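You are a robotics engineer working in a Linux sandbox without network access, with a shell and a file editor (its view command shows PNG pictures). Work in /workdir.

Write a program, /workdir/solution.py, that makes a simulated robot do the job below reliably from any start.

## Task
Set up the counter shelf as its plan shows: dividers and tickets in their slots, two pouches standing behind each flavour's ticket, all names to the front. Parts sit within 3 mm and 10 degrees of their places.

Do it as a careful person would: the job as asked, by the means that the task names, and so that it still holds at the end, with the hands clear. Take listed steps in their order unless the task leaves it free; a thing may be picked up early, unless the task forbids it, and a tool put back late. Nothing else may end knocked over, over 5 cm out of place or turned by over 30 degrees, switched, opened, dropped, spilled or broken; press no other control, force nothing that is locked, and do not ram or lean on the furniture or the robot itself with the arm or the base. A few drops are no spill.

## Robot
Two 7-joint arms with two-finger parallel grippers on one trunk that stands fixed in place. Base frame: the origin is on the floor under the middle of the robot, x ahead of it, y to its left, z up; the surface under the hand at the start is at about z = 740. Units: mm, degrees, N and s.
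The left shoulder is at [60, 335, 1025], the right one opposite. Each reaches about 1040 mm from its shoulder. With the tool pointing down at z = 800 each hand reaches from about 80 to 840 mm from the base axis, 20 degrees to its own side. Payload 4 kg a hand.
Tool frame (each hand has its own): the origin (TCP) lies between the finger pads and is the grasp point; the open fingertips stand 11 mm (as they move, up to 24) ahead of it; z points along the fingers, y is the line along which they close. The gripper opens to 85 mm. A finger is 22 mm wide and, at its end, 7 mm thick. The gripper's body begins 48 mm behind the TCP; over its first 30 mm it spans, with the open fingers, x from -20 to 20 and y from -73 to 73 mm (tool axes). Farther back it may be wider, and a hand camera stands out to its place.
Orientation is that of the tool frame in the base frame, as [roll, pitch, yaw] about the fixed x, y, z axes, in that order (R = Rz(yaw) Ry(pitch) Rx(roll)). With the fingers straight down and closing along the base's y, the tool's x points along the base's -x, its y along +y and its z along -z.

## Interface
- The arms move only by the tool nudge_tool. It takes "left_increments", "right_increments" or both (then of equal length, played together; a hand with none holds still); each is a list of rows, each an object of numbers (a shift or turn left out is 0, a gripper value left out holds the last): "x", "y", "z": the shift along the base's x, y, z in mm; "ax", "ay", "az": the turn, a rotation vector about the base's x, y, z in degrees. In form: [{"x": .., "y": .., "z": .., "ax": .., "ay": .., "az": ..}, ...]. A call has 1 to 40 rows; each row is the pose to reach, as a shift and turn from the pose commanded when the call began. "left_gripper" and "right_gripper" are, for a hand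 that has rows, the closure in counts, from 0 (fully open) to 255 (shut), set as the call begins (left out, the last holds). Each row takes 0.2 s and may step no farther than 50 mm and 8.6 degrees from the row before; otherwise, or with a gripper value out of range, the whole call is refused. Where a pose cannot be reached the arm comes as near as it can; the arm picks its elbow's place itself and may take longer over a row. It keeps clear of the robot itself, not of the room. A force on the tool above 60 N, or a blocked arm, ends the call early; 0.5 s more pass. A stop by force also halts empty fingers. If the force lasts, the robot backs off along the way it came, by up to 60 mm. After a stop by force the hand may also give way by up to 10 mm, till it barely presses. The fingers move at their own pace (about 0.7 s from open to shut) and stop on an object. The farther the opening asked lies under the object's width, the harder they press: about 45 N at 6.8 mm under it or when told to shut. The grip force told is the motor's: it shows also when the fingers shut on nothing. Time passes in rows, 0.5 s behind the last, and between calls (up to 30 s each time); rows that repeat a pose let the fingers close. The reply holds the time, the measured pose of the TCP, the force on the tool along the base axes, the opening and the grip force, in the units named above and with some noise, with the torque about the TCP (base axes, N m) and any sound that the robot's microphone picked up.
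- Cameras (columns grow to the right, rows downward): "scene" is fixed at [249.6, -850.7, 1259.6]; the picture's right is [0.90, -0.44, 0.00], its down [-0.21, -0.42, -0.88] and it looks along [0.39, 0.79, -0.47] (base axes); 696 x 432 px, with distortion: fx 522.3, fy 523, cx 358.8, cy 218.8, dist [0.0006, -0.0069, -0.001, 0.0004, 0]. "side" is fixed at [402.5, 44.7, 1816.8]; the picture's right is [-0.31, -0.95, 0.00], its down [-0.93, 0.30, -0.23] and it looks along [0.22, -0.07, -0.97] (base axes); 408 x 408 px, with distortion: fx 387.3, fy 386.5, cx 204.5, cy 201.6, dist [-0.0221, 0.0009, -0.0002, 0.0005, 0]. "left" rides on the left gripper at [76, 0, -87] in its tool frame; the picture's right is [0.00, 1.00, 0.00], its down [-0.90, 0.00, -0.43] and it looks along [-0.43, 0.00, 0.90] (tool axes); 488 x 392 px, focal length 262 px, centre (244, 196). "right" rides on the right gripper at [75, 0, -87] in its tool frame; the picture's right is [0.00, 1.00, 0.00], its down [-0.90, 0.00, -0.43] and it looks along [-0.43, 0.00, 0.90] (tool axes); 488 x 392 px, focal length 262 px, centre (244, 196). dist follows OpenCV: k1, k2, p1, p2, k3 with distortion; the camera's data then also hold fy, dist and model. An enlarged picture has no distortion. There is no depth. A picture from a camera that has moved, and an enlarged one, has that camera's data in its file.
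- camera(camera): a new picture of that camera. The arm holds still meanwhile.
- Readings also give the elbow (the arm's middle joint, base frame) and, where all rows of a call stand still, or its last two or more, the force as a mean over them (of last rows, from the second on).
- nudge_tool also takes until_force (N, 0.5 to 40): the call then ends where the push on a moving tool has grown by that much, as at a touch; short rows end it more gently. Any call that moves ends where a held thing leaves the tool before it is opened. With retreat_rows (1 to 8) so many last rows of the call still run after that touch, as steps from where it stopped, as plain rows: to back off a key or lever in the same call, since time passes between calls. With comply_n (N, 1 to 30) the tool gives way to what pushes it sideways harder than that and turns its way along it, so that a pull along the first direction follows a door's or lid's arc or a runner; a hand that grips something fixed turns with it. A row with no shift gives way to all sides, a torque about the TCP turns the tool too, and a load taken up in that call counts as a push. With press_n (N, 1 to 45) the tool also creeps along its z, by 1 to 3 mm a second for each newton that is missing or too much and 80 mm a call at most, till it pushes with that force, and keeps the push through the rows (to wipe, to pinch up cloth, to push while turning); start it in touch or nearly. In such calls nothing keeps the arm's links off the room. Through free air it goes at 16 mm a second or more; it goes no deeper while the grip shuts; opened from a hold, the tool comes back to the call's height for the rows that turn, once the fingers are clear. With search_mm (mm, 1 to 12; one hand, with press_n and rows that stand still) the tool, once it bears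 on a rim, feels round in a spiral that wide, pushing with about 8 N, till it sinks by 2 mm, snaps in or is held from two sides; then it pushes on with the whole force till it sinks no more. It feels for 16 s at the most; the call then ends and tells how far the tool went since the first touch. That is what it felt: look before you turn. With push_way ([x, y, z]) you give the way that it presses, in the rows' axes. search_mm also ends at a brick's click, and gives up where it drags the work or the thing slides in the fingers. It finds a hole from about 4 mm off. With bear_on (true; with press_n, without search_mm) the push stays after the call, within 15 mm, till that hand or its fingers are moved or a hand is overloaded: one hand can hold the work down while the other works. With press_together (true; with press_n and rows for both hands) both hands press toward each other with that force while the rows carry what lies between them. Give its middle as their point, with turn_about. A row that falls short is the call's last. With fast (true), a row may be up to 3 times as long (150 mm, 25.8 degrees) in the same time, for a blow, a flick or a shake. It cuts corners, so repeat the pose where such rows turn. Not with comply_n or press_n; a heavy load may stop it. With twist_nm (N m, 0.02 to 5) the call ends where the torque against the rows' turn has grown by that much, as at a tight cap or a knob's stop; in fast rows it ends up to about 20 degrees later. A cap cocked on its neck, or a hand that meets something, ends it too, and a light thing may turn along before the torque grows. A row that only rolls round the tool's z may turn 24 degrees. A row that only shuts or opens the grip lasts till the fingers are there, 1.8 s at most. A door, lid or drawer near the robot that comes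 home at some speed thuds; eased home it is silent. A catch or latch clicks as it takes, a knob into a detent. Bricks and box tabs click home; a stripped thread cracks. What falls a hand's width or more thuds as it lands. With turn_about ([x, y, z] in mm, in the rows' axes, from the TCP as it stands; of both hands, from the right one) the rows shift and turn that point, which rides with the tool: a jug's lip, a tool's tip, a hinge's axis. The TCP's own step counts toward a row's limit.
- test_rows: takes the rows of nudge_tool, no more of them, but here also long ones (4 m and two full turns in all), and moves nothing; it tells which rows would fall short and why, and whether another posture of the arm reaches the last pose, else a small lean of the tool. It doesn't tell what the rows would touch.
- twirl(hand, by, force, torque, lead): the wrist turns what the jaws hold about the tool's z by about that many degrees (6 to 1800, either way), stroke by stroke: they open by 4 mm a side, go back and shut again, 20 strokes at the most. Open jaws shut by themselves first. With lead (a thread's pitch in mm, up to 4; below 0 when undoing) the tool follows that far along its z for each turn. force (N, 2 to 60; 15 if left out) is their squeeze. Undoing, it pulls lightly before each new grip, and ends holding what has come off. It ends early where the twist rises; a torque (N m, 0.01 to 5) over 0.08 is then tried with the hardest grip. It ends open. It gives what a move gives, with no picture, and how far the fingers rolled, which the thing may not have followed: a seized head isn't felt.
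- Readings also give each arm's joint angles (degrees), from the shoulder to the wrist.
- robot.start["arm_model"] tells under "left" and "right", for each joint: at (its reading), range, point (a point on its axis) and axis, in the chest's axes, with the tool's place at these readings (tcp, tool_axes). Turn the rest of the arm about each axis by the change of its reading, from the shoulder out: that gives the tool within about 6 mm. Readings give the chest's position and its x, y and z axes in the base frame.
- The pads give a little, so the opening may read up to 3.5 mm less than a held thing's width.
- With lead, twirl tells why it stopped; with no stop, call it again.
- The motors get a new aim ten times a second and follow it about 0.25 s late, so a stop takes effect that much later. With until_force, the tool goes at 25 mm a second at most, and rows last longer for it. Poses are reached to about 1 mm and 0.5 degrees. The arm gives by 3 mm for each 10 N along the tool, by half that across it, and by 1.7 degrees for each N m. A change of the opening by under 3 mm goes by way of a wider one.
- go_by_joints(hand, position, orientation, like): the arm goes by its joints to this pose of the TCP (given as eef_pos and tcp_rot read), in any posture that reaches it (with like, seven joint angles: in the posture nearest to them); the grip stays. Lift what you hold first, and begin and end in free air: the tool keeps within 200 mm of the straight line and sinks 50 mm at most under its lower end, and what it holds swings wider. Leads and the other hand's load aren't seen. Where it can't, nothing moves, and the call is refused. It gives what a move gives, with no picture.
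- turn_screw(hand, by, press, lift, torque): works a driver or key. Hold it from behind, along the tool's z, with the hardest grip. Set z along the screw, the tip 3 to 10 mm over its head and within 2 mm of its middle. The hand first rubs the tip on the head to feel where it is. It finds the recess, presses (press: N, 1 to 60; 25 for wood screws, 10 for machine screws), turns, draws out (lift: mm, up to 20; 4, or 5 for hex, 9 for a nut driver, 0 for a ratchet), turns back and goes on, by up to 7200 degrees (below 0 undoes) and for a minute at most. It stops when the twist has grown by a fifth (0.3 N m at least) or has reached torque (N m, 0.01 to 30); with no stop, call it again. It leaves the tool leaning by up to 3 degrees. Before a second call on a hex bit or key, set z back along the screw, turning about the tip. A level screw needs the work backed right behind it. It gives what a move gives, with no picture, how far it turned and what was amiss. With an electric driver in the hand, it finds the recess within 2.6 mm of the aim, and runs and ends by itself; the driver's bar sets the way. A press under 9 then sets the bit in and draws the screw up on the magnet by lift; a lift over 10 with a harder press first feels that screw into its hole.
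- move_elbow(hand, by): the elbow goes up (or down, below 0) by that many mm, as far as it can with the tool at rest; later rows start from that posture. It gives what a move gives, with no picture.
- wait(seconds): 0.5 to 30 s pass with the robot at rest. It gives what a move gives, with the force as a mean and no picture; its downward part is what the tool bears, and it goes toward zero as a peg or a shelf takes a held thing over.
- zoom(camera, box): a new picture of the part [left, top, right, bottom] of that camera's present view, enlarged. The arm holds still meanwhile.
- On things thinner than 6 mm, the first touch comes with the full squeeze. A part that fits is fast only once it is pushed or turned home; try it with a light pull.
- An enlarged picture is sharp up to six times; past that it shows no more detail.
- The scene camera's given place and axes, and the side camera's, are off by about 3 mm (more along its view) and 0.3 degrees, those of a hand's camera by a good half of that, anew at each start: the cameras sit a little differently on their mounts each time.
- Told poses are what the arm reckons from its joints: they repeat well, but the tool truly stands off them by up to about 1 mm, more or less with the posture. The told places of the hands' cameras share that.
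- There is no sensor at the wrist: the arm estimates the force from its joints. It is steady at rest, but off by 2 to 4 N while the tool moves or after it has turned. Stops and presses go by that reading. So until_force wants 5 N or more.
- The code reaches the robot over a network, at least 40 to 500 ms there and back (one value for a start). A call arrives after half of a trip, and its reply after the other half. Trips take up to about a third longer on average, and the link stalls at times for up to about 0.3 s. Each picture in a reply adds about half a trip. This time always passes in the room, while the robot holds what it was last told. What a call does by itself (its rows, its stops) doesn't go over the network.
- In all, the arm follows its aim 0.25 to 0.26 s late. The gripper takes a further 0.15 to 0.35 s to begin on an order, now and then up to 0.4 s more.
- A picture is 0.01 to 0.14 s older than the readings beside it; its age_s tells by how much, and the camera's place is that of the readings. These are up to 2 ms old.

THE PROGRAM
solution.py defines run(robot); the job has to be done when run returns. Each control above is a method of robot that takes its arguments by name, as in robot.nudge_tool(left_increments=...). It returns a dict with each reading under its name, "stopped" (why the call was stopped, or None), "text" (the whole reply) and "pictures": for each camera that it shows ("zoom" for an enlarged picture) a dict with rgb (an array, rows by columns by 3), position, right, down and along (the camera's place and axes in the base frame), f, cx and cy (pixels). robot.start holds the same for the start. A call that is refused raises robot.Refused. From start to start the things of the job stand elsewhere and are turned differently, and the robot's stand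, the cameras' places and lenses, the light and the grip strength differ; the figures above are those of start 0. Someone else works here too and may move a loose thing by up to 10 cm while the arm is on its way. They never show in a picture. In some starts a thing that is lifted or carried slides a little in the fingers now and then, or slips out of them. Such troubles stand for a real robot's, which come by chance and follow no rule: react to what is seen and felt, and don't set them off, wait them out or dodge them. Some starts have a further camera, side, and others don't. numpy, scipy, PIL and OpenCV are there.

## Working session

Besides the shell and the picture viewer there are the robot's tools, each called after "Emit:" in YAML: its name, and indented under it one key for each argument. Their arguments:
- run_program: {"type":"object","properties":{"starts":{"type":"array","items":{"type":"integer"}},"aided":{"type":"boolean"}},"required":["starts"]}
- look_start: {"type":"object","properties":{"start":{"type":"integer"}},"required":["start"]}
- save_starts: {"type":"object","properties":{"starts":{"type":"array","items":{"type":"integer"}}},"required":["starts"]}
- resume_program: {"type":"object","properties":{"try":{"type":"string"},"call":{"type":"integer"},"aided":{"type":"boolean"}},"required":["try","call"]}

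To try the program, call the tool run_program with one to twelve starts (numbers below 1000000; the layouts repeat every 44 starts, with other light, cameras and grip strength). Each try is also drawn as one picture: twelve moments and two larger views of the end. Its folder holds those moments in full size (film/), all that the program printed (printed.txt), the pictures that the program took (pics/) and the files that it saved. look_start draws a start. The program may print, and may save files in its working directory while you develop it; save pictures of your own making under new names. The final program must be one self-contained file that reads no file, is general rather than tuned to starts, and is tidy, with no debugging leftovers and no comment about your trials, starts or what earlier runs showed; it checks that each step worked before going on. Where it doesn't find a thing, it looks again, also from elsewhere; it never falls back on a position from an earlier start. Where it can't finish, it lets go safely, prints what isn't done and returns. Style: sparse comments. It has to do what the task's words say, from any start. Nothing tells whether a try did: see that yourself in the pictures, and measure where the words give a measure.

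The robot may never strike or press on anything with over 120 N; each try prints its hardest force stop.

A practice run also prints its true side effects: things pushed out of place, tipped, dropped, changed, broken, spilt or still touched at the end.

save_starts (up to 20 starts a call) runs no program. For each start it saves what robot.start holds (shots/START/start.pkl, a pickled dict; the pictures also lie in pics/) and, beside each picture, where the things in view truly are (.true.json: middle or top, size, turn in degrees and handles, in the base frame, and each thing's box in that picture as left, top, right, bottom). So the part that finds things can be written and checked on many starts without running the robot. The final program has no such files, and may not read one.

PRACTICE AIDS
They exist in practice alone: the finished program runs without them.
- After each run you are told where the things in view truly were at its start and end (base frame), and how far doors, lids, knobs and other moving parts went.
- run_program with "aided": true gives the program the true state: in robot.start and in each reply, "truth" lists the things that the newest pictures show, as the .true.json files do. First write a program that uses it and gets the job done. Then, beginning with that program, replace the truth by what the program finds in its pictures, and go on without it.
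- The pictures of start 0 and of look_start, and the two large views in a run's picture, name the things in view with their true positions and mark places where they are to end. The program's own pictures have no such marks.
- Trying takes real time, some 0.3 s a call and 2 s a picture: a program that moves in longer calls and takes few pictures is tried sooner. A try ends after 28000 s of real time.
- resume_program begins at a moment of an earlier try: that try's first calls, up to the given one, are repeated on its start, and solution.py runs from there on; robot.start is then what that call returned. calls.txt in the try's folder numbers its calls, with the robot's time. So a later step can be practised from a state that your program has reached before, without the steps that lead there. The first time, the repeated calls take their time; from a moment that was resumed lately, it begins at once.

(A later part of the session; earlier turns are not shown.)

```bash
cd /workdir/dev && cat p4_arm.py p5_counter.py
```

```text
# ---------------------------------------------------------------- arms

FORWARD = turn('x', 180)
UPPER_ARM, FOREARM, WRIST_TO_TCP = 421.0, 314.4, 309.5
FULLY_OPEN = 85.2


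class Setback(Exception):
    """A step didn't work as planned."""


def swing_and_twist(pose):
    """The tool's lean from straight down, and its turn from having the camera ahead."""
    z = pose[:3, 2]
    swing = unit(np.cross(-UP, z)) * angle(-UP, z)
    x = Rotation.from_rotvec(-swing, degrees=True).apply(pose[:3, 0])
    return swing, np.degrees(np.arctan2(x[1], x[0]))


def camera_pose(picture):
    pose = shift(*picture['position'])
    axes = np.c_[picture['right'], picture['down'], picture['along']]
    pose[:3, :3] = Rotation.from_matrix(axes).as_matrix()
    return pose


class Rig:
    """The robot and its latest readings."""

    def __init__(self, robot):
        self.robot, self.reading = robot, robot.start
        self.arms = left, right = Arm(self, 'left'), Arm(self, 'right')
        left.other, right.other = right, left

    def call(self, control, **arguments):
        try:
            self.reading = getattr(self.robot, control)(**arguments)
        except self.robot.Refused as refusal:
            raise Setback(str(refusal)) from refusal


class Arm:
    def __init__(self, rig, name):
        self.rig, self.name = rig, name
        self.side = 1 if name == 'left' else -1
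        start = rig.reading
        shoulder = np.array(start['arm_model'][name]['point'][1])
        self.shoulder = start['chest position'] + shoulder @ np.array(start['chest axes'])
        self.error, self.opening = np.eye(4), FULLY_OPEN
        self.aim = self.pose
        self.other = self.load = self.grasp = None
        self.camera = Camera(self, start['pictures'][name])

    def read(self, what):
        return np.array(self.rig.reading[f'{self.name}_{what}'])

    @property
    def pose(self):
        return self.error @ shift(*self.read('eef_pos')) @ turn('xyz', self.read('tcp_rot'))

    @property
    def width(self):
        return float(self.read('gripper_width'))

    @property
    def holding(self):
        return self.width > self.opening + 1.2

    def correct(self, correction):
        """Takes in how far the tool is seen to stand off its readings."""
        self.error, self.aim = correction @ self.error, correction @ self.aim

    def joints(self):
        return np.array([self.pose[:3, 3], apply(self.pose, (0, 0, -WRIST_TO_TCP)), self.read('elbow')])

    def boxes(self):
        _, wrist, elbow = self.joints()
        return (hand_boxes(round(self.width)).at(self.pose) + bar(wrist, elbow, 48, 48)
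                + bar(elbow, self.shoulder, 50, 50))

    def strain(self, poses):
        """How near poses take the arm to the ends of its joints; inf where beyond."""
        x, z = poses[..., :3, 0], poses[..., :3, 2]
        line = poses[..., :3, 3] - WRIST_TO_TCP * z - self.shoulder
        reach, way = norm(line, axis=-1, keepdims=True), unit(line)
        along = (UPPER_ARM ** 2 - FOREARM ** 2 + reach ** 2) / (2 * reach)
        rise = np.sqrt(np.maximum(UPPER_ARM ** 2 - along ** 2, 0))
        elbow = along * way + rise * unit(UP - way * way[..., 2:])
        forearm = unit(line - elbow)
        bend = angle(forearm, z)
        roll = angle(forearm - z * dot(forearm, z)[..., None], x)
        level_x = x - (z - UP) * x[..., 2:] / np.minimum(z[..., 2:] - 1, -0.1)
        twist = np.abs(np.degrees(np.arctan2(level_x[..., 1], level_x[..., 0])))
        total = 0
        for value, easy, end in ((reach[..., 0], 670, 729), (reach[..., 0], 380, 280),
                                 (bend, 95, 113), (bend, 45, 16), (roll, 115, 160),
                                 (twist, 130, 160), (elbow[..., 0], 0, -90)):
            used = np.maximum((value - easy) / (end - easy), 0)
            total = total + np.where(used > 1, np.inf, 2 * used ** 2)
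        return total

    def raised(self, pose, height):
        """The pose at no less than that height, drawn in where it would be out of reach."""
        pose = shift(z=max(0, height - pose[2, 3])) @ pose
        line = apply(pose, (0, 0, -WRIST_TO_TCP)) - self.shoulder
        excess = norm(line[:2]) - np.sqrt(729 ** 2 - line[2] ** 2)
        return shift(*-max(excess, 0) * unit(line[:2])) @ pose

    def glide(self, poses, mm=40.0, degrees=7.5):
        """Evenly spaced poses along the legs between poses, without the first."""
        marks = [np.hstack([pose[:3, 3], *swing_and_twist(pose)]) for pose in poses]
        path = []
        for a, b in zip(marks, marks[1:]):
            leg = b - a
            count = int(max(norm(leg[:3]) / mm, (norm(leg[3:6]) + abs(leg[6])) / degrees)) + 1
            for mark in np.linspace(a, b, count + 1)[1:]:
                path.append(motion(mark[:6]) @ turn('z', mark[6]) @ FORWARD)
        return path

    def rows(self, path):
        rows, spin, as_read = [], np.zeros(3), inv(self.error)
        for pose in path:
            step = step_between(as_read @ self.aim, as_read @ pose)
            if norm(step[3:] - spin) > 180:
                step[3:] -= 360 * unit(step[3:])
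            spin = step[3:]
            rows.append(dict(zip(('x', 'y', 'z', 'ax', 'ay', 'az'), step.round(3).tolist())))
        return {f'{self.name}_increments': rows}

    def can_follow(self, poses):
        path = self.glide([self.aim, *poses], 200, 30)
        try:
            return 'every row is in reach' in self.rig.robot.test_rows(**self.rows(path))['text']
        except self.rig.robot.Refused:
            return False

    def follow(self, poses, mm=40.0, **options):
        """Moves through the poses; tells why it was stopped, if it was."""
        path = self.glide([self.aim, *poses, poses[-1]], mm)
        while path:
            part, path = path[:40], path[40:]
            self.rig.call('nudge_tool', **self.rows(part), **options)
            if self.rig.reading['stopped'] or not near(self.pose, part[-1], 6, 3):
                self.aim = self.pose
                return self.rig.reading['stopped'] or 'the arm fell short'
            # The aim follows the readings only in part, as the joints stick by a little.
            drift = motion(step_between(part[-1], self.pose) / 4)
            self.aim = placed(drift @ part[-1], part[-1][:3, 3] + drift[:3, 3])
        return None

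    def go(self, *poses, **options):
        stopped = self.follow(poses, **options)
        if stopped:
            raise Setback(f'{self.name} hand: {stopped}')

    def unwind(self, pose):
        """Goes to the pose by the joints, ending with the elbow up and the wrist unwound."""
        self.correct(inv(self.error))
        x, y, _ = apply(pose, (0, 0, -WRIST_TO_TCP)) - self.shoulder
        angles = Rotation.from_matrix(pose[:3, :3]).as_euler('xyz', degrees=True)
        self.rig.call('go_by_joints', hand=self.name, position=pose[:3, 3].tolist(),
                      orientation=angles.tolist(),
                      like=[float(np.degrees(np.arctan2(-y, x))), 0, 0, 100, 0, 70, 0])
        self.aim = self.pose

    def set_opening(self, width):
        self.opening = max(width, 0)
        counts = int(np.clip(round((FULLY_OPEN - width) / 0.336), 0, 255))
        self.rig.call('nudge_tool', **self.rows([self.aim] * 2), **{f'{self.name}_gripper': counts})


class Camera:
    """The camera on a hand."""

    def __init__(self, arm, picture):
        self.arm, self.gain, self.correction = arm, np.float32(1), np.eye(4)
        self.mount = inv(arm.pose) @ camera_pose(picture)
        self.wide = View(picture, self.mount, self.gain, Boxes())

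    def look(self, points=None):
        """A new view, enlarged onto the points if any are given."""
        robot, arm = self.arm.rig.robot, self.arm
        if points is None:
            picture = robot.camera(camera=arm.name)['pictures'][arm.name]
        else:
            size = self.wide.size
            pixels = np.clip(self.wide.project(apply(inv(arm.pose), points))[0], 0, size)
            half = size / 2 * max((np.ptp(pixels, axis=0) / size).max(), 1 / 6)
            middle = np.clip((pixels.min(0) + pixels.max(0)) / 2, half, size - half)
            box = np.r_[middle - half, middle + half].round().astype(int).tolist()
            picture = robot.zoom(camera=arm.name, box=box)['pictures']['zoom']
        hiding = (arm.boxes() + arm.other.boxes()).grown(1)
        return View(picture, arm.error @ camera_pose(picture) @ self.correction, self.gain, hiding)

    def balanced_look(self):
        """A wide view of the table, which also sets the colour balance of all later views."""
        view = self.look()
        gain = balance(view.rgb)
        view.rgb, self.gain = view.rgb * gain, self.gain * gain
        return view

    def calibrate(self):
        """Finds how the camera sits on its mount, from where it sees the open finger pads."""
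        pads, tool = Pads(), self.arm.pose
        view = self.look(apply(tool, pads.outline.points * (1, 1.15, 1.3)))
        view.robot = Boxes()
        fit = fit_pads(view, pads, tool)
        if fit.support > 0.4:
            self.correction = inv(view.pose) @ tool @ inv(fit.pose) @ view.pose

    def facing(self, eye, target):
        """The easiest pose of the tool that shows the target from the eye, above the fingers."""
        z = unit(target - eye)
        x = unit(np.cross(z, (1, 0, 0.5)))
        sight = shift(*eye)
        sight[:3, :3] = np.c_[x, np.cross(z, x), z]
        tools = np.array([sight @ turn('z', roll) @ turn('x', -12) @ inv(self.mount)
                          for roll in range(0, 360, 10)])
        twists = np.array([swing_and_twist(tool)[1] for tool in tools])
        leans = angle(tools[:, :3, 2], -UP)
        return tools[np.argmin(self.arm.strain(tools) + (twists / 150) ** 2 + (leans / 60) ** 2)]


# ---------------------------------------------------------------- the counter

SLIDING = (10, 10, 0.01, 0.01, 0.01, 10)
TUMBLING = (8, 8, 5, 10, 10, 10)
HELD_FAST = {Plate: (0.7, 0.4, 0.7, 0.3, 0.7, 0.3), Pouch: (2, 0.7, 1, 1, 3, 2)}
SLIPPED = {Plate: (8, 0.4, 8, 0.5, 12, 0.5), Pouch: (8, 0.7, 8, 3, 12, 5)}
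FRAME_IN_SHADE = Boxes.spanning(*FRAME_WALLS, (-183, 183, -64, -63, 0, SHELF_Z), (-183, -182, -64, 64, 0, SHELF_Z),
                                (182, 183, -64, 64, 0, SHELF_Z)).grown(2)
PLAN_COLUMNS = (-160, -95, -32, 31)


class Sighting(namedtuple('Sighting', 'pose edges colour area oddness')):
    """A fitted pose, how well edges and colours bear it out, and the share of the skin in view."""

    @property
    def merit(self):
        return self.edges + self.colour / 2 - self.oddness

    @property
    def credible(self):
        return self.merit > 0.55 and self.area > 0.08


class Counter:
    """What is known of the things on the table; a pose of None means not found."""

    def __init__(self):
        self.rng = np.random.default_rng(0)
        self.table = self.front = None
        tray = tray_shape()
        self.card = Thing('plan', Fixture('white', [(-210, 210, 0, 2, 0, 297)]))
        self.frame, self.rack = Thing('frame', frame_shape()), Thing('rack', rack_shape())
        self.fixtures = [self.frame, self.rack, Thing('tray', tray), Thing('tray', tray)]
        self.shapes = {'divider': Divider()}
        for flavour, design in FLAVOURS.items():
            self.shapes[f'{flavour} ticket'] = Ticket(design.ticket)
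            self.shapes[f'{flavour} pouch'] = Pouch(design)
        self.order = list(FLAVOURS)
        self.loose = [Thing(name, self.shapes[name]) for name, _ in self.layout()]

    def layout(self):
        rows = list(zip(ROW_X, self.order))
        return ([('divider', shift(x, DIVIDER_Y, SHELF_Z) @ turn('z', 90)) for x in DIVIDER_X]
                + [(f'{flavour} ticket', shift(x, TICKET_Y, SHELF_Z)) for x, flavour in rows]
                + [(f'{flavour} pouch', shift(x, y, SHELF_Z))
                   for y in (BACK_CELL_Y, FRONT_CELL_Y) for x, flavour in rows])

    def places(self):
        return [Thing(name, self.shapes[name], self.frame.pose @ pose) for name, pose in self.layout()]

    def empty_places(self):
        return [place for place in self.places() if not any(thing.fills(place) for thing in self.loose)]

    def spare(self, shape):
        """The things of a shape that are found, but not in a place of theirs."""
        places = self.places()
        return [thing for thing in self.known()
                if thing.shape is shape and not any(map(thing.fills, places))]

    def in_the_way(self, boxes, without=None):
        return [thing for thing in self.known(without)
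                if thing in self.loose and thing.boxes().gap(boxes) < 0]

    def strays(self):
        """The things in or on the frame that aren't in their places, highest first."""
        room = Boxes.spanning((-180, 180, -66, 61, SHELF_Z, 150)).at(self.frame.pose)
        strays = [thing for thing in self.in_the_way(room) if thing in self.spare(thing.shape)]
        return sorted(strays, key=lambda thing: -thing.middle()[2])

    def known(self, without=None):
        return [thing for thing in self.fixtures + self.loose
                if thing.pose is not None and thing is not without]

    def missing(self):
        return [thing for thing in self.fixtures + self.loose if thing.pose is None]

    def boxes(self, without=None):
        return sum((thing.boxes() for thing in self.known(without)), Boxes())

    def obstacles(self, without=None):
        depth, length, _ = self.table.halves[0]
        wall = Boxes.spanning((-length - 200, -length - 30, -500, 2 * depth, -100, 1000)).at(self.front)
        return self.boxes(without) + self.card.boxes().grown(8) + wall + self.table

    def floor(self, point):
        """The height of the flat surface under a point."""
        for fixture in self.fixtures:
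            half = fixture.shape.boxes.halves[0]
            if fixture.pose is not None and (abs(apply(inv(fixture.pose), point)) < half)[:2].all():
                return TABLE_Z + 2 * half[2]
        return TABLE_Z

    def settled(self, shape, pose):
        """The nearest pose in which the shape rests flat on what is under it."""
        up = max((pose[:3, :3] @ stance[2, :3] for stance in shape.stances), key=lambda way: way[2])
        middle = apply(pose, shape.middle)
        levelled = motion(np.r_[middle, unit(np.cross(up, UP)) * angle(up, UP)]) @ shift(*-middle) @ pose
        return shape.resting(levelled, self.floor(middle))

    def find_table(self, views):
        """Finds the table, the middle of its front edge and the plan card that stands on it."""
        grid = np.moveaxis(np.mgrid[0:1500:8, -1200:1200:8, TABLE_Z:TABLE_Z + 1][..., 0], 0, -1)
        wooden = np.zeros(grid.shape[:2], np.uint8)
        for view in views:
            pixels = view.project(grid)[0]
            wooden |= view.contains(pixels) & (likeness(view.sample(pixels)).argmax(-1) == INK['wood'])
        points = grid[cv2.morphologyEx(wooden, cv2.MORPH_OPEN, np.ones((7, 7))) > 0]
        if len(points) < 3000:
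            return False
        (x0, y0, _), (x1, y1, _) = np.percentile(points, (0.3, 99.7), axis=0)
        self.table = Boxes.spanning((x0, x1, y0, y1, TABLE_Z - 30, TABLE_Z))
        self.front = shift(x0, (y0 + y1) / 2, TABLE_Z) @ turn('z', -90)
        fits = [fit_outline(views, self.card.shape, self.front @ shift(x, y, 5) @ turn('x', -30),
                            Boxes(), (40, 40, 0.5, 0.2, 0.2, 5), reaches=(25, 15, 8, 4, 2))
                for x in range(-100, 101, 50) for y in range(500, 751, 40)]
        best = max(fits, key=lambda fit: fit.support)
        self.card.pose = best.pose
        return best.support > 0.4

    def read_plan(self, views):
        """Reads the order of the flavours from the colours of the plan's columns."""
        patch = np.array([(x, 0, z) for x in (-10, 0, 10) for z in (42, 69, 245, 255)])
        bands = [INK[design.band] for design in FLAVOURS.values()]
        votes = np.zeros((len(PLAN_COLUMNS), len(COLOURS)))
        for view, (column, x) in itertools.product(views, enumerate(PLAN_COLUMNS)):
            points = apply(self.card.pose, patch + (x, 0, 0))
            inks = likeness(view.sample(view.project(points)[0])).argmax(-1)
            np.add.at(votes[column], inks, view.sees(points, Boxes()))
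        self.order = [list(FLAVOURS)[k] for k in linear_sum_assignment(-votes[:, bands])[1]]

    def look(self, arm, points=None):
        """A new view, with the error of the arm's pose taken out as far as the frame shows it."""
        view, frame = arm.camera.look(points), self.frame
        if frame.pose is not None:
            fit = fit_widely([view], frame.shape, frame.pose, self.boxes(frame),
                             (1.5, 1.5, 1.5, 0.3, 0.3, 0.3), 5, view.pose)
            if fit.count > 80 and fit.support > 0.4:
                correction = frame.pose @ inv(fit.pose)
                view.pose, view.anchored = correction @ view.pose, True
                arm.correct(correction)
        return view

    def fit(self, thing, start, views, cover):
        """Fits a thing's outline, as resting flat unless the views speak against that."""
        shape = thing.shape
        if shape.hollow:
            return fit_outline(views, shape, start, cover, SLIDING)
        rest = self.settled(shape, start)
        free = Fit(start, 0.0, 0)
        if shape.distance(rest, start) > 1:
            free = fit_outline(views, shape, start, cover, TUMBLING, reaches=(8, 6, 4, 2.5, 1.5, 1.5))
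            rest = self.settled(shape, free.pose)
            if shape.distance(rest, free.pose) > 12:
                return free
        flat = fit_outline(views, shape, rest, cover, SLIDING, reaches=(5, 2.5, 1.5))
        return flat if flat.support >= 0.85 * free.support else free

    def seats(self, shape):
        """The places in the frame and the rack that are made for a shape."""
        seats = [] if self.rack.pose is None else [self.rack.pose @ slot for slot in shape.slots]
        if self.frame.pose is not None:
            seats += [place.pose for place in self.places() if place.shape is shape]
        return seats

    def oddness(self, shape, pose, cover):
        """How much speaks against a pose before looking: that it floats, pierces or balances."""
        if shape.hollow or any(shape.distance(pose, seat) < 10 for seat in self.seats(shape)):
            return 0.0
        gap = shape.boxes.at(pose).gap(cover + self.table + self.card.boxes())
        flat = shape.distance(pose, self.settled(shape, pose)) < 1
        steady = flat and (isinstance(shape, Pouch) or abs(pose[2, 1]) > 0.9)
        give = 5 if isinstance(shape, Pouch) else 1.5
        return 0.1 + 0.1 * (not steady) + np.interp(gap, (-give - 4, -give, 4, 8), (0.35, 0, 0, 0.3))

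    def judge(self, thing, start, evidences):
        shape, cover, views = thing.shape, self.boxes(thing), [evidence.view for evidence in evidences]
        fit = self.fit(thing, start, views, cover)
        oriented = shape.oriented(fit.pose, views, cover)
        if oriented is not fit.pose:
            fit = self.fit(thing, oriented, views, cover)
        sums = np.zeros(2)
        for evidence in evidences:
            seen = evidence.view.sees(apply(fit.pose, shape.skin.points), cover)
            if seen.any():
                sums += evidence.score(Skin(*(part[seen] for part in shape.skin)), fit.pose[None])[:, 0]
        return Sighting(fit.pose, fit.support, sums[0] / (sums[1] + 1), sums[1] / shape.skin.areas.sum(),
                        self.oddness(shape, fit.pose, cover))

    def explain(self, evidences, things):
        for evidence, thing in itertools.product(evidences, things):
            if thing is self.card:
                evidence.add(thing.boxes().grown(4))
            elif thing.pose is not None:
                evidence.add(thing.boxes(), [thing.shape.colour] if thing.shape.hollow else COLOURS)
                if thing is self.frame:
                    evidence.add(FRAME_IN_SHADE.at(thing.pose), ('black', 'soot', 'brown'))

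    def evidences(self, views, things=()):
        evidences = [Evidence(view, self.table) for view in views]
        self.explain(evidences, [self.card, *things])
        return evidences

    def guesses(self, thing, evidences):
        shape, views = thing.shape, [evidence.view for evidence in evidences]
        starts = search(shape, evidences, self.rng)
        if not shape.hollow:
            return starts + self.seats(shape)
        starts = [start @ turn('z', yaw) for start in starts[:2] for yaw in (0, 90, 180, 270)]
        return [fit_widely(views, shape, start, self.boxes(thing), (20, 20, 0.01, 0.01, 0.01, 10),
                           14, rounds=4).pose for start in starts if start[0, 1] > 0.7]

    def find(self, things, evidences, seated=False):
        """Gives poses to those of the things that have none, the clearest sightings first."""
        while lost := {thing.shape: thing for thing in things if thing.pose is None}:
            sightings = [(self.judge(thing, start, evidences), shape) for shape, thing in lost.items()
                         for start in (self.seats(shape) if seated else self.guesses(thing, evidences))]
            sightings.sort(key=lambda pair: -pair[0].merit)
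            least = 0.7 if seated else 0
            found = False
            for sighting, shape in sightings:
                thing = next((thing for thing in things if thing.shape is shape and thing.pose is None), None)
                if (thing and sighting.credible and sighting.merit > least
                        and not (seated and sighting.oddness)
                        and self.judge(thing, sighting.pose, evidences).merit > sighting.merit - 0.12):
                    thing.pose, found, least = sighting.pose, True, max(least, 0.7)
                    self.explain(evidences, [thing])
            if seated or not found:
                return

    def confirm(self, things, evidences, tolerance):
        """Updates the poses that are off by more than the tolerance, and forgets those not borne out."""
        for thing in [thing for thing in things if thing.pose is not None]:
            sighting = self.judge(thing, thing.pose, evidences)
            if sighting.area > 0.12 and sighting.merit < 0.35:
                thing.pose = None
            elif sighting.credible and thing.shape.distance(sighting.pose, thing.pose) > tolerance:
                thing.pose = sighting.pose
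        self.explain(evidences, things)

    def take_stock(self, views, tolerance, searching=True):
        evidences = self.evidences(views)
        self.confirm(self.fixtures, evidences, tolerance)
        if searching:
            self.find(self.fixtures, evidences)
        self.confirm(self.loose, evidences, tolerance)
        if searching:
            self.find(self.loose, evidences, seated=True)
            for kind in (Pouch, Plate):
                self.find([thing for thing in self.loose if isinstance(thing.shape, kind)], evidences)

    def look_at(self, thing, arm):
        """Measures a resting thing with the hand close by; forgets its pose if it isn't there."""
        views = [self.look(arm, thing.surroundings(30)), self.look(arm.other, thing.surroundings(50))]
        evidences = self.evidences(views, self.known(thing))
        nearby = fit_widely(views[:1], thing.shape, thing.pose, self.boxes(thing), SLIDING, 6)
        sightings = [self.judge(thing, start, evidences) for start in (thing.pose, nearby.pose)]
        best = sightings[sightings[1].merit > sightings[0].merit + 0.03 and 1 or 0]
        thing.pose = best.pose if best.merit > 0.45 else None
        if thing.pose is None:
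            raise Setback(f"the {thing.name} isn't where it was")

    def look_at_load(self, arm):
        """Measures how the load sits in the fingers."""
        thing = arm.load
        kind = Pouch if isinstance(thing.shape, Pouch) else Plate
        thing.pose = arm.pose @ inv(arm.grasp.tool)
        views = [self.look(arm, thing.surroundings(30)), self.look(arm.other, thing.surroundings(50))]
        tool, hold, cover = arm.pose, inv(arm.grasp.tool), self.boxes(thing)
        pads = tool @ shift(z=fingertip(arm.width) - 8)
        firm = fit_outline(views, thing.shape, tool @ hold, cover, HELD_FAST[kind], pads, (4, 2.5, 1.5, 1.5))
        slips = [fit_outline(views, thing.shape, pads @ shift(z=z) @ turn('y', tilt) @ inv(pads) @ tool @ hold,
                             cover, SLIPPED[kind], pads, (8, 6, 4, 2.5, 1.5, 1.5))
                 for z in (0, 7) for tilt in (0, -12, 12)]
        slipped = max(slips, key=lambda fit: fit.support)
        best = slipped if slipped.support > firm.support + 0.08 else firm
        thing.pose, arm.grasp = best.pose, arm.grasp._replace(tool=inv(best.pose) @ tool)
        return firm, slipped
```

```bash
cd /workdir/dev && cat p6_job.py
```

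```text
# ---------------------------------------------------------------- planning

STAND_OFF = shift(z=-60)
Carry = namedtuple('Carry', 'cost thing arm grasp target')


def clearance(tool, grasp, obstacles):
    """The least gap round the hand as it comes in, shuts and lifts."""
    shut, opened = hand_boxes(grasp.width, 5), hand_boxes(grasp.opening, 5)
    sweep = (shut.at(tool) + shut.at(shift(z=40) @ tool) + opened.at(tool)
             + opened.at(tool @ shift(z=-30)) + opened.at(tool @ STAND_OFF))
    return sweep.gap(obstacles, 15)


def crowding(tool, grasp, obstacles):
    gap = clearance(tool, grasp, obstacles)
    return 3 / (gap + 0.5) if gap > 0.2 else np.inf


def reach_cost(arm, tools):
    tools = np.array([tools, tools @ STAND_OFF, shift(z=60) @ tools])
    points = np.array([tools, tools @ shift(z=-WRIST_TO_TCP)])[..., None, :2, 3]
    apart = norm(points - arm.other.joints()[:, :2], axis=-1).min((0, -1))
    return np.where(apart > 150, arm.strain(tools), np.inf).max(0)


class Planner:
    def __init__(self, rig, counter):
        self.rig, self.counter = rig, counter
        self.failures = []

    def costs(self, grasps, poses, obstacles):
        """The cost of holding a thing at each of some like poses (rows) by each arm and grasp."""
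        tools = np.array(poses)[:, None] @ np.array([grasp.tool for grasp in grasps])
        costs = np.stack([reach_cost(arm, tools) for arm in self.rig.arms], 1)
        for k, grasp in enumerate(grasps):
            if np.isfinite(costs[..., k]).any():
                costs[..., k] += grasp.cost / 2 + crowding(tools[0, k], grasp, obstacles)
        for arm, tool in self.failures:
            unlike = (norm(tools[..., :3, 3] - tool[:3, 3], axis=-1) / 40
                      + norm(tools[..., :3, :3] - tool[:3, :3], axis=(-2, -1)) * 2)
            costs[:, self.rig.arms.index(arm)] += 2 * np.exp(-unlike ** 2)
        return costs.reshape(len(poses), -1)

    def rests(self, thing):
        """Groups of like poses to put a thing down in: on the free table, and in the rack's slots."""
        counter, shape = self.counter, thing.shape
        boxes = counter.boxes(thing)
        room = Boxes.spanning((-60, 60, -60, 60, 0, 110))
        spots = [counter.front @ shift(x, y) for x in (-260, -170, -80, 80, 170, 260) for y in (118, 178)]
        spots = [spot for spot in spots if room.at(spot).gap(boxes) > 0]
        groups = [[shape.resting(spot @ turn('z', yaw) @ footing @ shift(*-shape.middle))
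                   for spot in spots for yaw in range(0, 360, 20)] for footing in shape.footings]
        if counter.rack.pose is not None:
            slots = [counter.rack.pose @ slot for slot in shape.slots]
            slots = [slot for slot in slots if not counter.in_the_way(shape.boxes.at(slot).grown(4), thing)]
            groups += [[shape.resting(slot @ turn('z', yaw) @ edge @ shift(*-shape.middle), slot[2, 3])
                        for slot in slots for yaw in (0, 180)] for edge in Plate.ON_EDGE]
        return [group for group in groups if group]

    def carry(self, thing, goal):
        """The first carry on the easiest way to the goal, or to a rest if there is no goal."""
        shape, obstacles = thing.shape, self.counter.obstacles(thing)
        holder = next((arm for arm in self.rig.arms if arm.load is thing), None)
        grasps = shape.grasps + ([holder.grasp] if holder else [])
        options = list(itertools.product(self.rig.arms, grasps))
        if holder:
            start = np.where([arm is holder and grasp is holder.grasp for arm, grasp in options], 0, np.inf)
        else:
            start = self.costs(grasps, [thing.pose], obstacles)[0]
        ends = [] if goal is None else [goal @ twin for twin in shape.twins]
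        tables = [self.costs(grasps, [end], obstacles) for end in ends]
        targets, checked = list(ends), set()
        if not np.isfinite(start).any():
            return None
        if not ends or (start + np.vstack(tables)).min() > 5:
            for group in self.rests(thing):
                targets += group
                tables.append(self.costs(grasps, group, self.counter.table) + 1.5)
        costs = np.vstack(tables or [np.full(len(options), np.inf)])
        while chain := cheapest_chain(start, costs, len(ends) or len(targets)):
            total, holds = chain
            unchecked = {hold for hold in holds if hold[0] >= len(ends)} - checked
            if not unchecked:
                row, column = holds[0]
                return Carry(total, thing, *options[column], targets[row])
            for row, column in unchecked:
                grasp = options[column][1]
                tool = targets[row] @ grasp.tool
                costs[row, column] += 3 * (crowding(tool, grasp, obstacles)
                                           - crowding(tool, grasp, self.counter.table))
            checked |= unchecked
        return None

    def route(self, arm, target):
        """Poses that lead up, across and down to the target, clear of everything."""
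        obstacles = self.counter.obstacles(arm.load)
        body, heights = hand_boxes(round(arm.width)), (900, 940, 980, 1030)
        if arm.load:
            body, heights = body + arm.load.shape.boxes.at(inv(arm.grasp.tool)), (0, 860, *heights)

        def gap(*poses):
            return min(body.at(pose).gap(obstacles) for pose in [poses[0]] + arm.glide(poses, 20, 5))

        least_up, least_down = (min(gap(pose) - 1, 3) for pose in (arm.aim, target))
        detour = [shift(430, 250 * arm.side, 1000) @ FORWARD]
        for between, height in itertools.product(([], detour), heights):
            up, over = arm.raised(arm.aim, height), arm.raised(target, height)
            poses = [up, *between, over, target]
            if (gap(up, *between, over) > 18 and gap(arm.aim, up) > least_up
                    and gap(over, target) > least_down and arm.can_follow(poses)):
                return poses
        raise Setback(f'no way for the {arm.name} hand')


def cheapest_chain(start, costs, ends):
    """The cost and the holds (pose, option) of the best run of carries to one of the first rows."""
    to_go = [np.where(np.arange(len(costs)) < ends, 0, np.inf)]
    for _ in range(2):
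        to_go.append(np.minimum(to_go[-1], (costs + (costs + to_go[-1][:, None]).min(0)).min(1)))
    total, holds, row = (start + costs + to_go[-1][:, None]).min(), [], None
    if not np.isfinite(total):
        return None
    while row is None or row >= ends:
        totals = (start if row is None else costs[row]) + costs + to_go.pop()[:, None]
        onto, column = np.unravel_index(totals.argmin(), totals.shape)
        holds += [(onto, column)] + ([] if row is None else [(row, column)])
        row = onto
    return total, holds


# ---------------------------------------------------------------- the job

STAGES = (Divider, Ticket, Pouch)
LOOKOUT, OVERHEAD = (400, 200, 450), (240, 420, 430)
MOST_CARRIES = 70


class Job:
    def __init__(self, robot):
        self.rig = Rig(robot)
        self.arms = self.rig.arms
        self.counter = Counter()
        self.planner = Planner(self.rig, self.counter)

    def travel(self, arm, target, descend=True):
        arm.correct(inv(arm.error))
        poses = self.planner.route(arm, target)
        arm.go(*(poses if descend else poses[:-1]), mm=28 if arm.load else 40)

    def park(self, arm, vantage=LOOKOUT, aside=0):
        """Takes a hand to where it overlooks the table."""
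        across, deep, high = vantage
        eye, target = apply(self.counter.front, [(-across * arm.side, deep, high), (aside, 380, 20)])
        pose = arm.camera.facing(eye, target)
        if not near(arm.aim, pose, 15, 3):
            try:
                self.travel(arm, pose)
            except Setback:
                arm.follow([arm.raised(arm.aim, 1020)])
                arm.unwind(pose)
        if not arm.load and arm.opening < FULLY_OPEN:
            arm.set_opening(FULLY_OPEN)

    def get_bearings(self):
        counter, views = self.counter, []
        for arm in self.arms:
            arm.camera.calibrate()
        for eye, ahead in (((400, 380, 1200), 620), ((450, 280, 1250), 750), ((420, 450, 1150), 550)):
            for arm in self.arms:
                arm.unwind(arm.camera.facing(np.multiply(eye, (1, arm.side, 1)), (ahead, 0, TABLE_Z)))
            views += [arm.camera.balanced_look() for arm in self.arms]
            if counter.find_table(views):
                counter.read_plan(views)
                counter.find([counter.frame], counter.evidences(views))
                if counter.frame.pose is not None:
                    return
        raise Setback("the table, the plan or the frame wasn't found")

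    def measure_frame(self):
        """Looks at the frame from close by, where the error of the arms' readings tells least."""
        frame = self.counter.frame
        for arm in self.arms:
            eye, target = apply(frame.pose, [(-200 * arm.side, -60, 270), (-120 * arm.side, 0, SHELF_Z)])
            self.travel(arm, arm.camera.facing(eye, target))
        fit = fit_widely([arm.camera.look() for arm in self.arms], frame.shape, frame.pose,
                         self.counter.boxes(frame), SLIDING, 6, rounds=2)
        if fit.support > 0.4:
            frame.pose = fit.pose
        for arm in self.arms:
            self.park(arm)

    def tile(self, x, y, half_x=170, half_y=140):
        region = apply(self.counter.front, CUBE * (half_x, half_y, 40) + (x, y, 40))
        return [self.counter.look(arm, region) for arm in self.arms]

    def survey(self):
        """Looks over the whole table, and from a second place if something is still missing."""
        views = []
        for vantage in (LOOKOUT, OVERHEAD):
            for x in (-325, 325, 0):
                for arm in self.arms:
                    self.park(arm, vantage, x)
                views += self.tile(x, 400) + self.tile(x, 130)
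            self.counter.take_stock(views, 4)
            if not self.counter.missing():
                break
        for arm in self.arms:
            self.park(arm)

    def glance(self):
        """Checks that all things are still where they were."""
        self.counter.take_stock([self.counter.look(arm) for arm in self.arms], 10, searching=False)

    def easiest(self, things, goal):
        carries = (self.planner.carry(thing, goal) for thing in things)
        return min(filter(None, carries), key=lambda carry: carry.cost, default=None)

    def due(self, patient=True):
        """The empty places whose turn it is; without patience, also those of later steps."""
        empty = self.counter.empty_places()
        if patient:
            empty = [place for place in empty if type(place.shape) is type(empty[0].shape)]
        return empty

    def carry_away(self, thing):
        """A carry that takes a thing to its place if that is due, or else to a rest."""
        goals = [place.pose for place in self.due()
                 if place.shape is thing.shape and not self.counter.in_the_way(place.boxes(), thing)]
        return next(filter(None, (self.planner.carry(thing, goal) for goal in goals + [None])), None)

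    def next_carry(self, patient):
        counter = self.counter
        for arm in self.arms:
            if arm.load:
                return self.carry_away(arm.load) or self.set_down(arm)
        strays = counter.strays()
        for stray in strays:
            if carry := self.carry_away(stray):
                return carry
        for place in self.due():
            if not counter.in_the_way(place.boxes()):
                if carry := self.easiest(counter.spare(place.shape), place.pose):
                    return carry
        if patient:
            return None
        for place in self.due(patient):
            if not counter.in_the_way(place.boxes()):
                if carry := self.easiest(counter.spare(place.shape), place.pose):
                    return carry
        return None

    def set_down(self, arm):
        thing = arm.load
        spots = sum(self.planner.rests(thing)[:1], [])
        spot = min(spots, key=lambda spot: norm(spot[:3, 3] - arm.pose[:3, 3]))
        target = thing.shape.resting(shift(*apply(spot, thing.shape.middle) - thing.middle()) @ thing.pose)
        return Carry(0, thing, arm, arm.grasp, target)

    def pick(self, arm, thing, grasp):
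        planned, arm.grasp = thing.pose, grasp
        arm.set_opening(grasp.opening)
        self.travel(arm, planned @ grasp.tool @ STAND_OFF)
        self.counter.look_at(thing, arm)
        tool = thing.pose @ grasp.tool
        if not near(planned, thing.pose, 12, 15) or clearance(tool, grasp, self.counter.obstacles(thing)) < -1:
            raise Setback(f'the {thing.name} needs another grasp')
        arm.go(tool @ shift(z=-35), mm=15)
        if grasp.shallow:
            arm.go(tool @ shift(z=-5), mm=6, until_force=12)
            if arm.follow([shift(z=-3) @ tool], mm=1, until_force=6):
                arm.go(shift(z=1) @ arm.aim)
        else:
            arm.go(tool, mm=6, until_force=12)
        arm.set_opening(grasp.width - 7)
        if not arm.holding or arm.width > grasp.width + 6:
            raise Setback(f'no hold on the {thing.name}')
        x, _, z = apply(inv(tool), arm.pose[:3, 3])
        arm.load, arm.grasp = thing, grasp._replace(tool=grasp.tool @ shift(x, 0, z))
        arm.go(shift(z=25) @ tool, mm=6, until_force=15)

    def check_load(self, arm, target):
        if not arm.holding:
            raise Setback(f'the {arm.load.name} has slipped out')
        self.counter.look_at_load(arm)
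        if clearance(target @ arm.grasp.tool, arm.grasp, self.counter.obstacles(arm.load)) < -2:
            raise Setback(f'the {arm.load.name} sits wrongly in the fingers')

    def put(self, arm, target):
        thing, shape = arm.load, arm.load.shape

        def above(height, aside=(0, 0)):
            return shift(*aside, height) @ target @ arm.grasp.tool

        self.travel(arm, above(65), descend=False)
        self.check_load(arm, target)
        arm.go(arm.raised(above(65), arm.aim[2, 3]), above(65), mm=15)
        for aside in ((0, 0), (0, 0), (-1.5, 1), (1.5, -1), (-1.5, -1), (1.5, 1)):
            arm.go(above(20), mm=6, until_force=10)
            self.check_load(arm, target)
            arm.go(above(19, aside), mm=3)
            arm.follow([above(-shape.seating_depth, aside)], mm=3, until_force=shape.seating_force)
            self.check_load(arm, target)
            if shape.lowest(thing.pose) < shape.lowest(target) + 3:
                break
        else:
            raise Setback(f"the {thing.name} doesn't go in")
        arm.load = None
        self.let_go(arm)
        thing.pose = self.counter.settled(shape, thing.pose)
        self.counter.look_at(thing, arm)

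    def let_go(self, arm):
        arm.set_opening(max(arm.grasp.opening, arm.width + 4 * arm.holding))
        arm.grasp = None
        arm.follow([arm.aim @ STAND_OFF], mm=12)

    def attempt(self, carry):
        """Makes a carry; after a setback the hand draws back, with what it still holds."""
        arm, thing = carry.arm, carry.thing
        tool = thing.pose @ carry.grasp.tool
        try:
            if not arm.load:
                self.pick(arm, thing, carry.grasp)
            tool = carry.target @ arm.grasp.tool
            self.put(arm, carry.target)
        except Setback as setback:
            print(setback)
            self.planner.failures.append((arm, tool))
            if arm.load:
                arm.follow([arm.raised(arm.aim, 900)], mm=12)
                thing.pose = arm.pose @ inv(arm.grasp.tool)
                if not arm.holding:
                    arm.load = thing.pose = None
            elif arm.grasp and near(arm.pose, tool, 50, 20):
                self.let_go(arm)

    def work(self):
        counter = self.counter
        self.survey()
        surveyed = True
        for _ in range(MOST_CARRIES):
            if counter.frame.pose is None:
                return
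            carry = self.next_carry(patient=not surveyed)
            if carry is None and surveyed:
                return
            missing = counter.missing()
            if carry:
                self.attempt(carry)
                if not carry.arm.load:
                    self.park(carry.arm)
                    self.glance()
            surveyed = carry is None or counter.missing() != missing
            if surveyed:
                self.survey()

    def report(self):
        for place in self.counter.empty_places():
            print(f'not done: {place.name}')

    def run(self):
        try:
            self.get_bearings()
            self.measure_frame()
            self.work()
        except Setback as setback:
            print(f'stopped: {setback}')
        self.report()


def run(robot):
    Job(robot).run()
```

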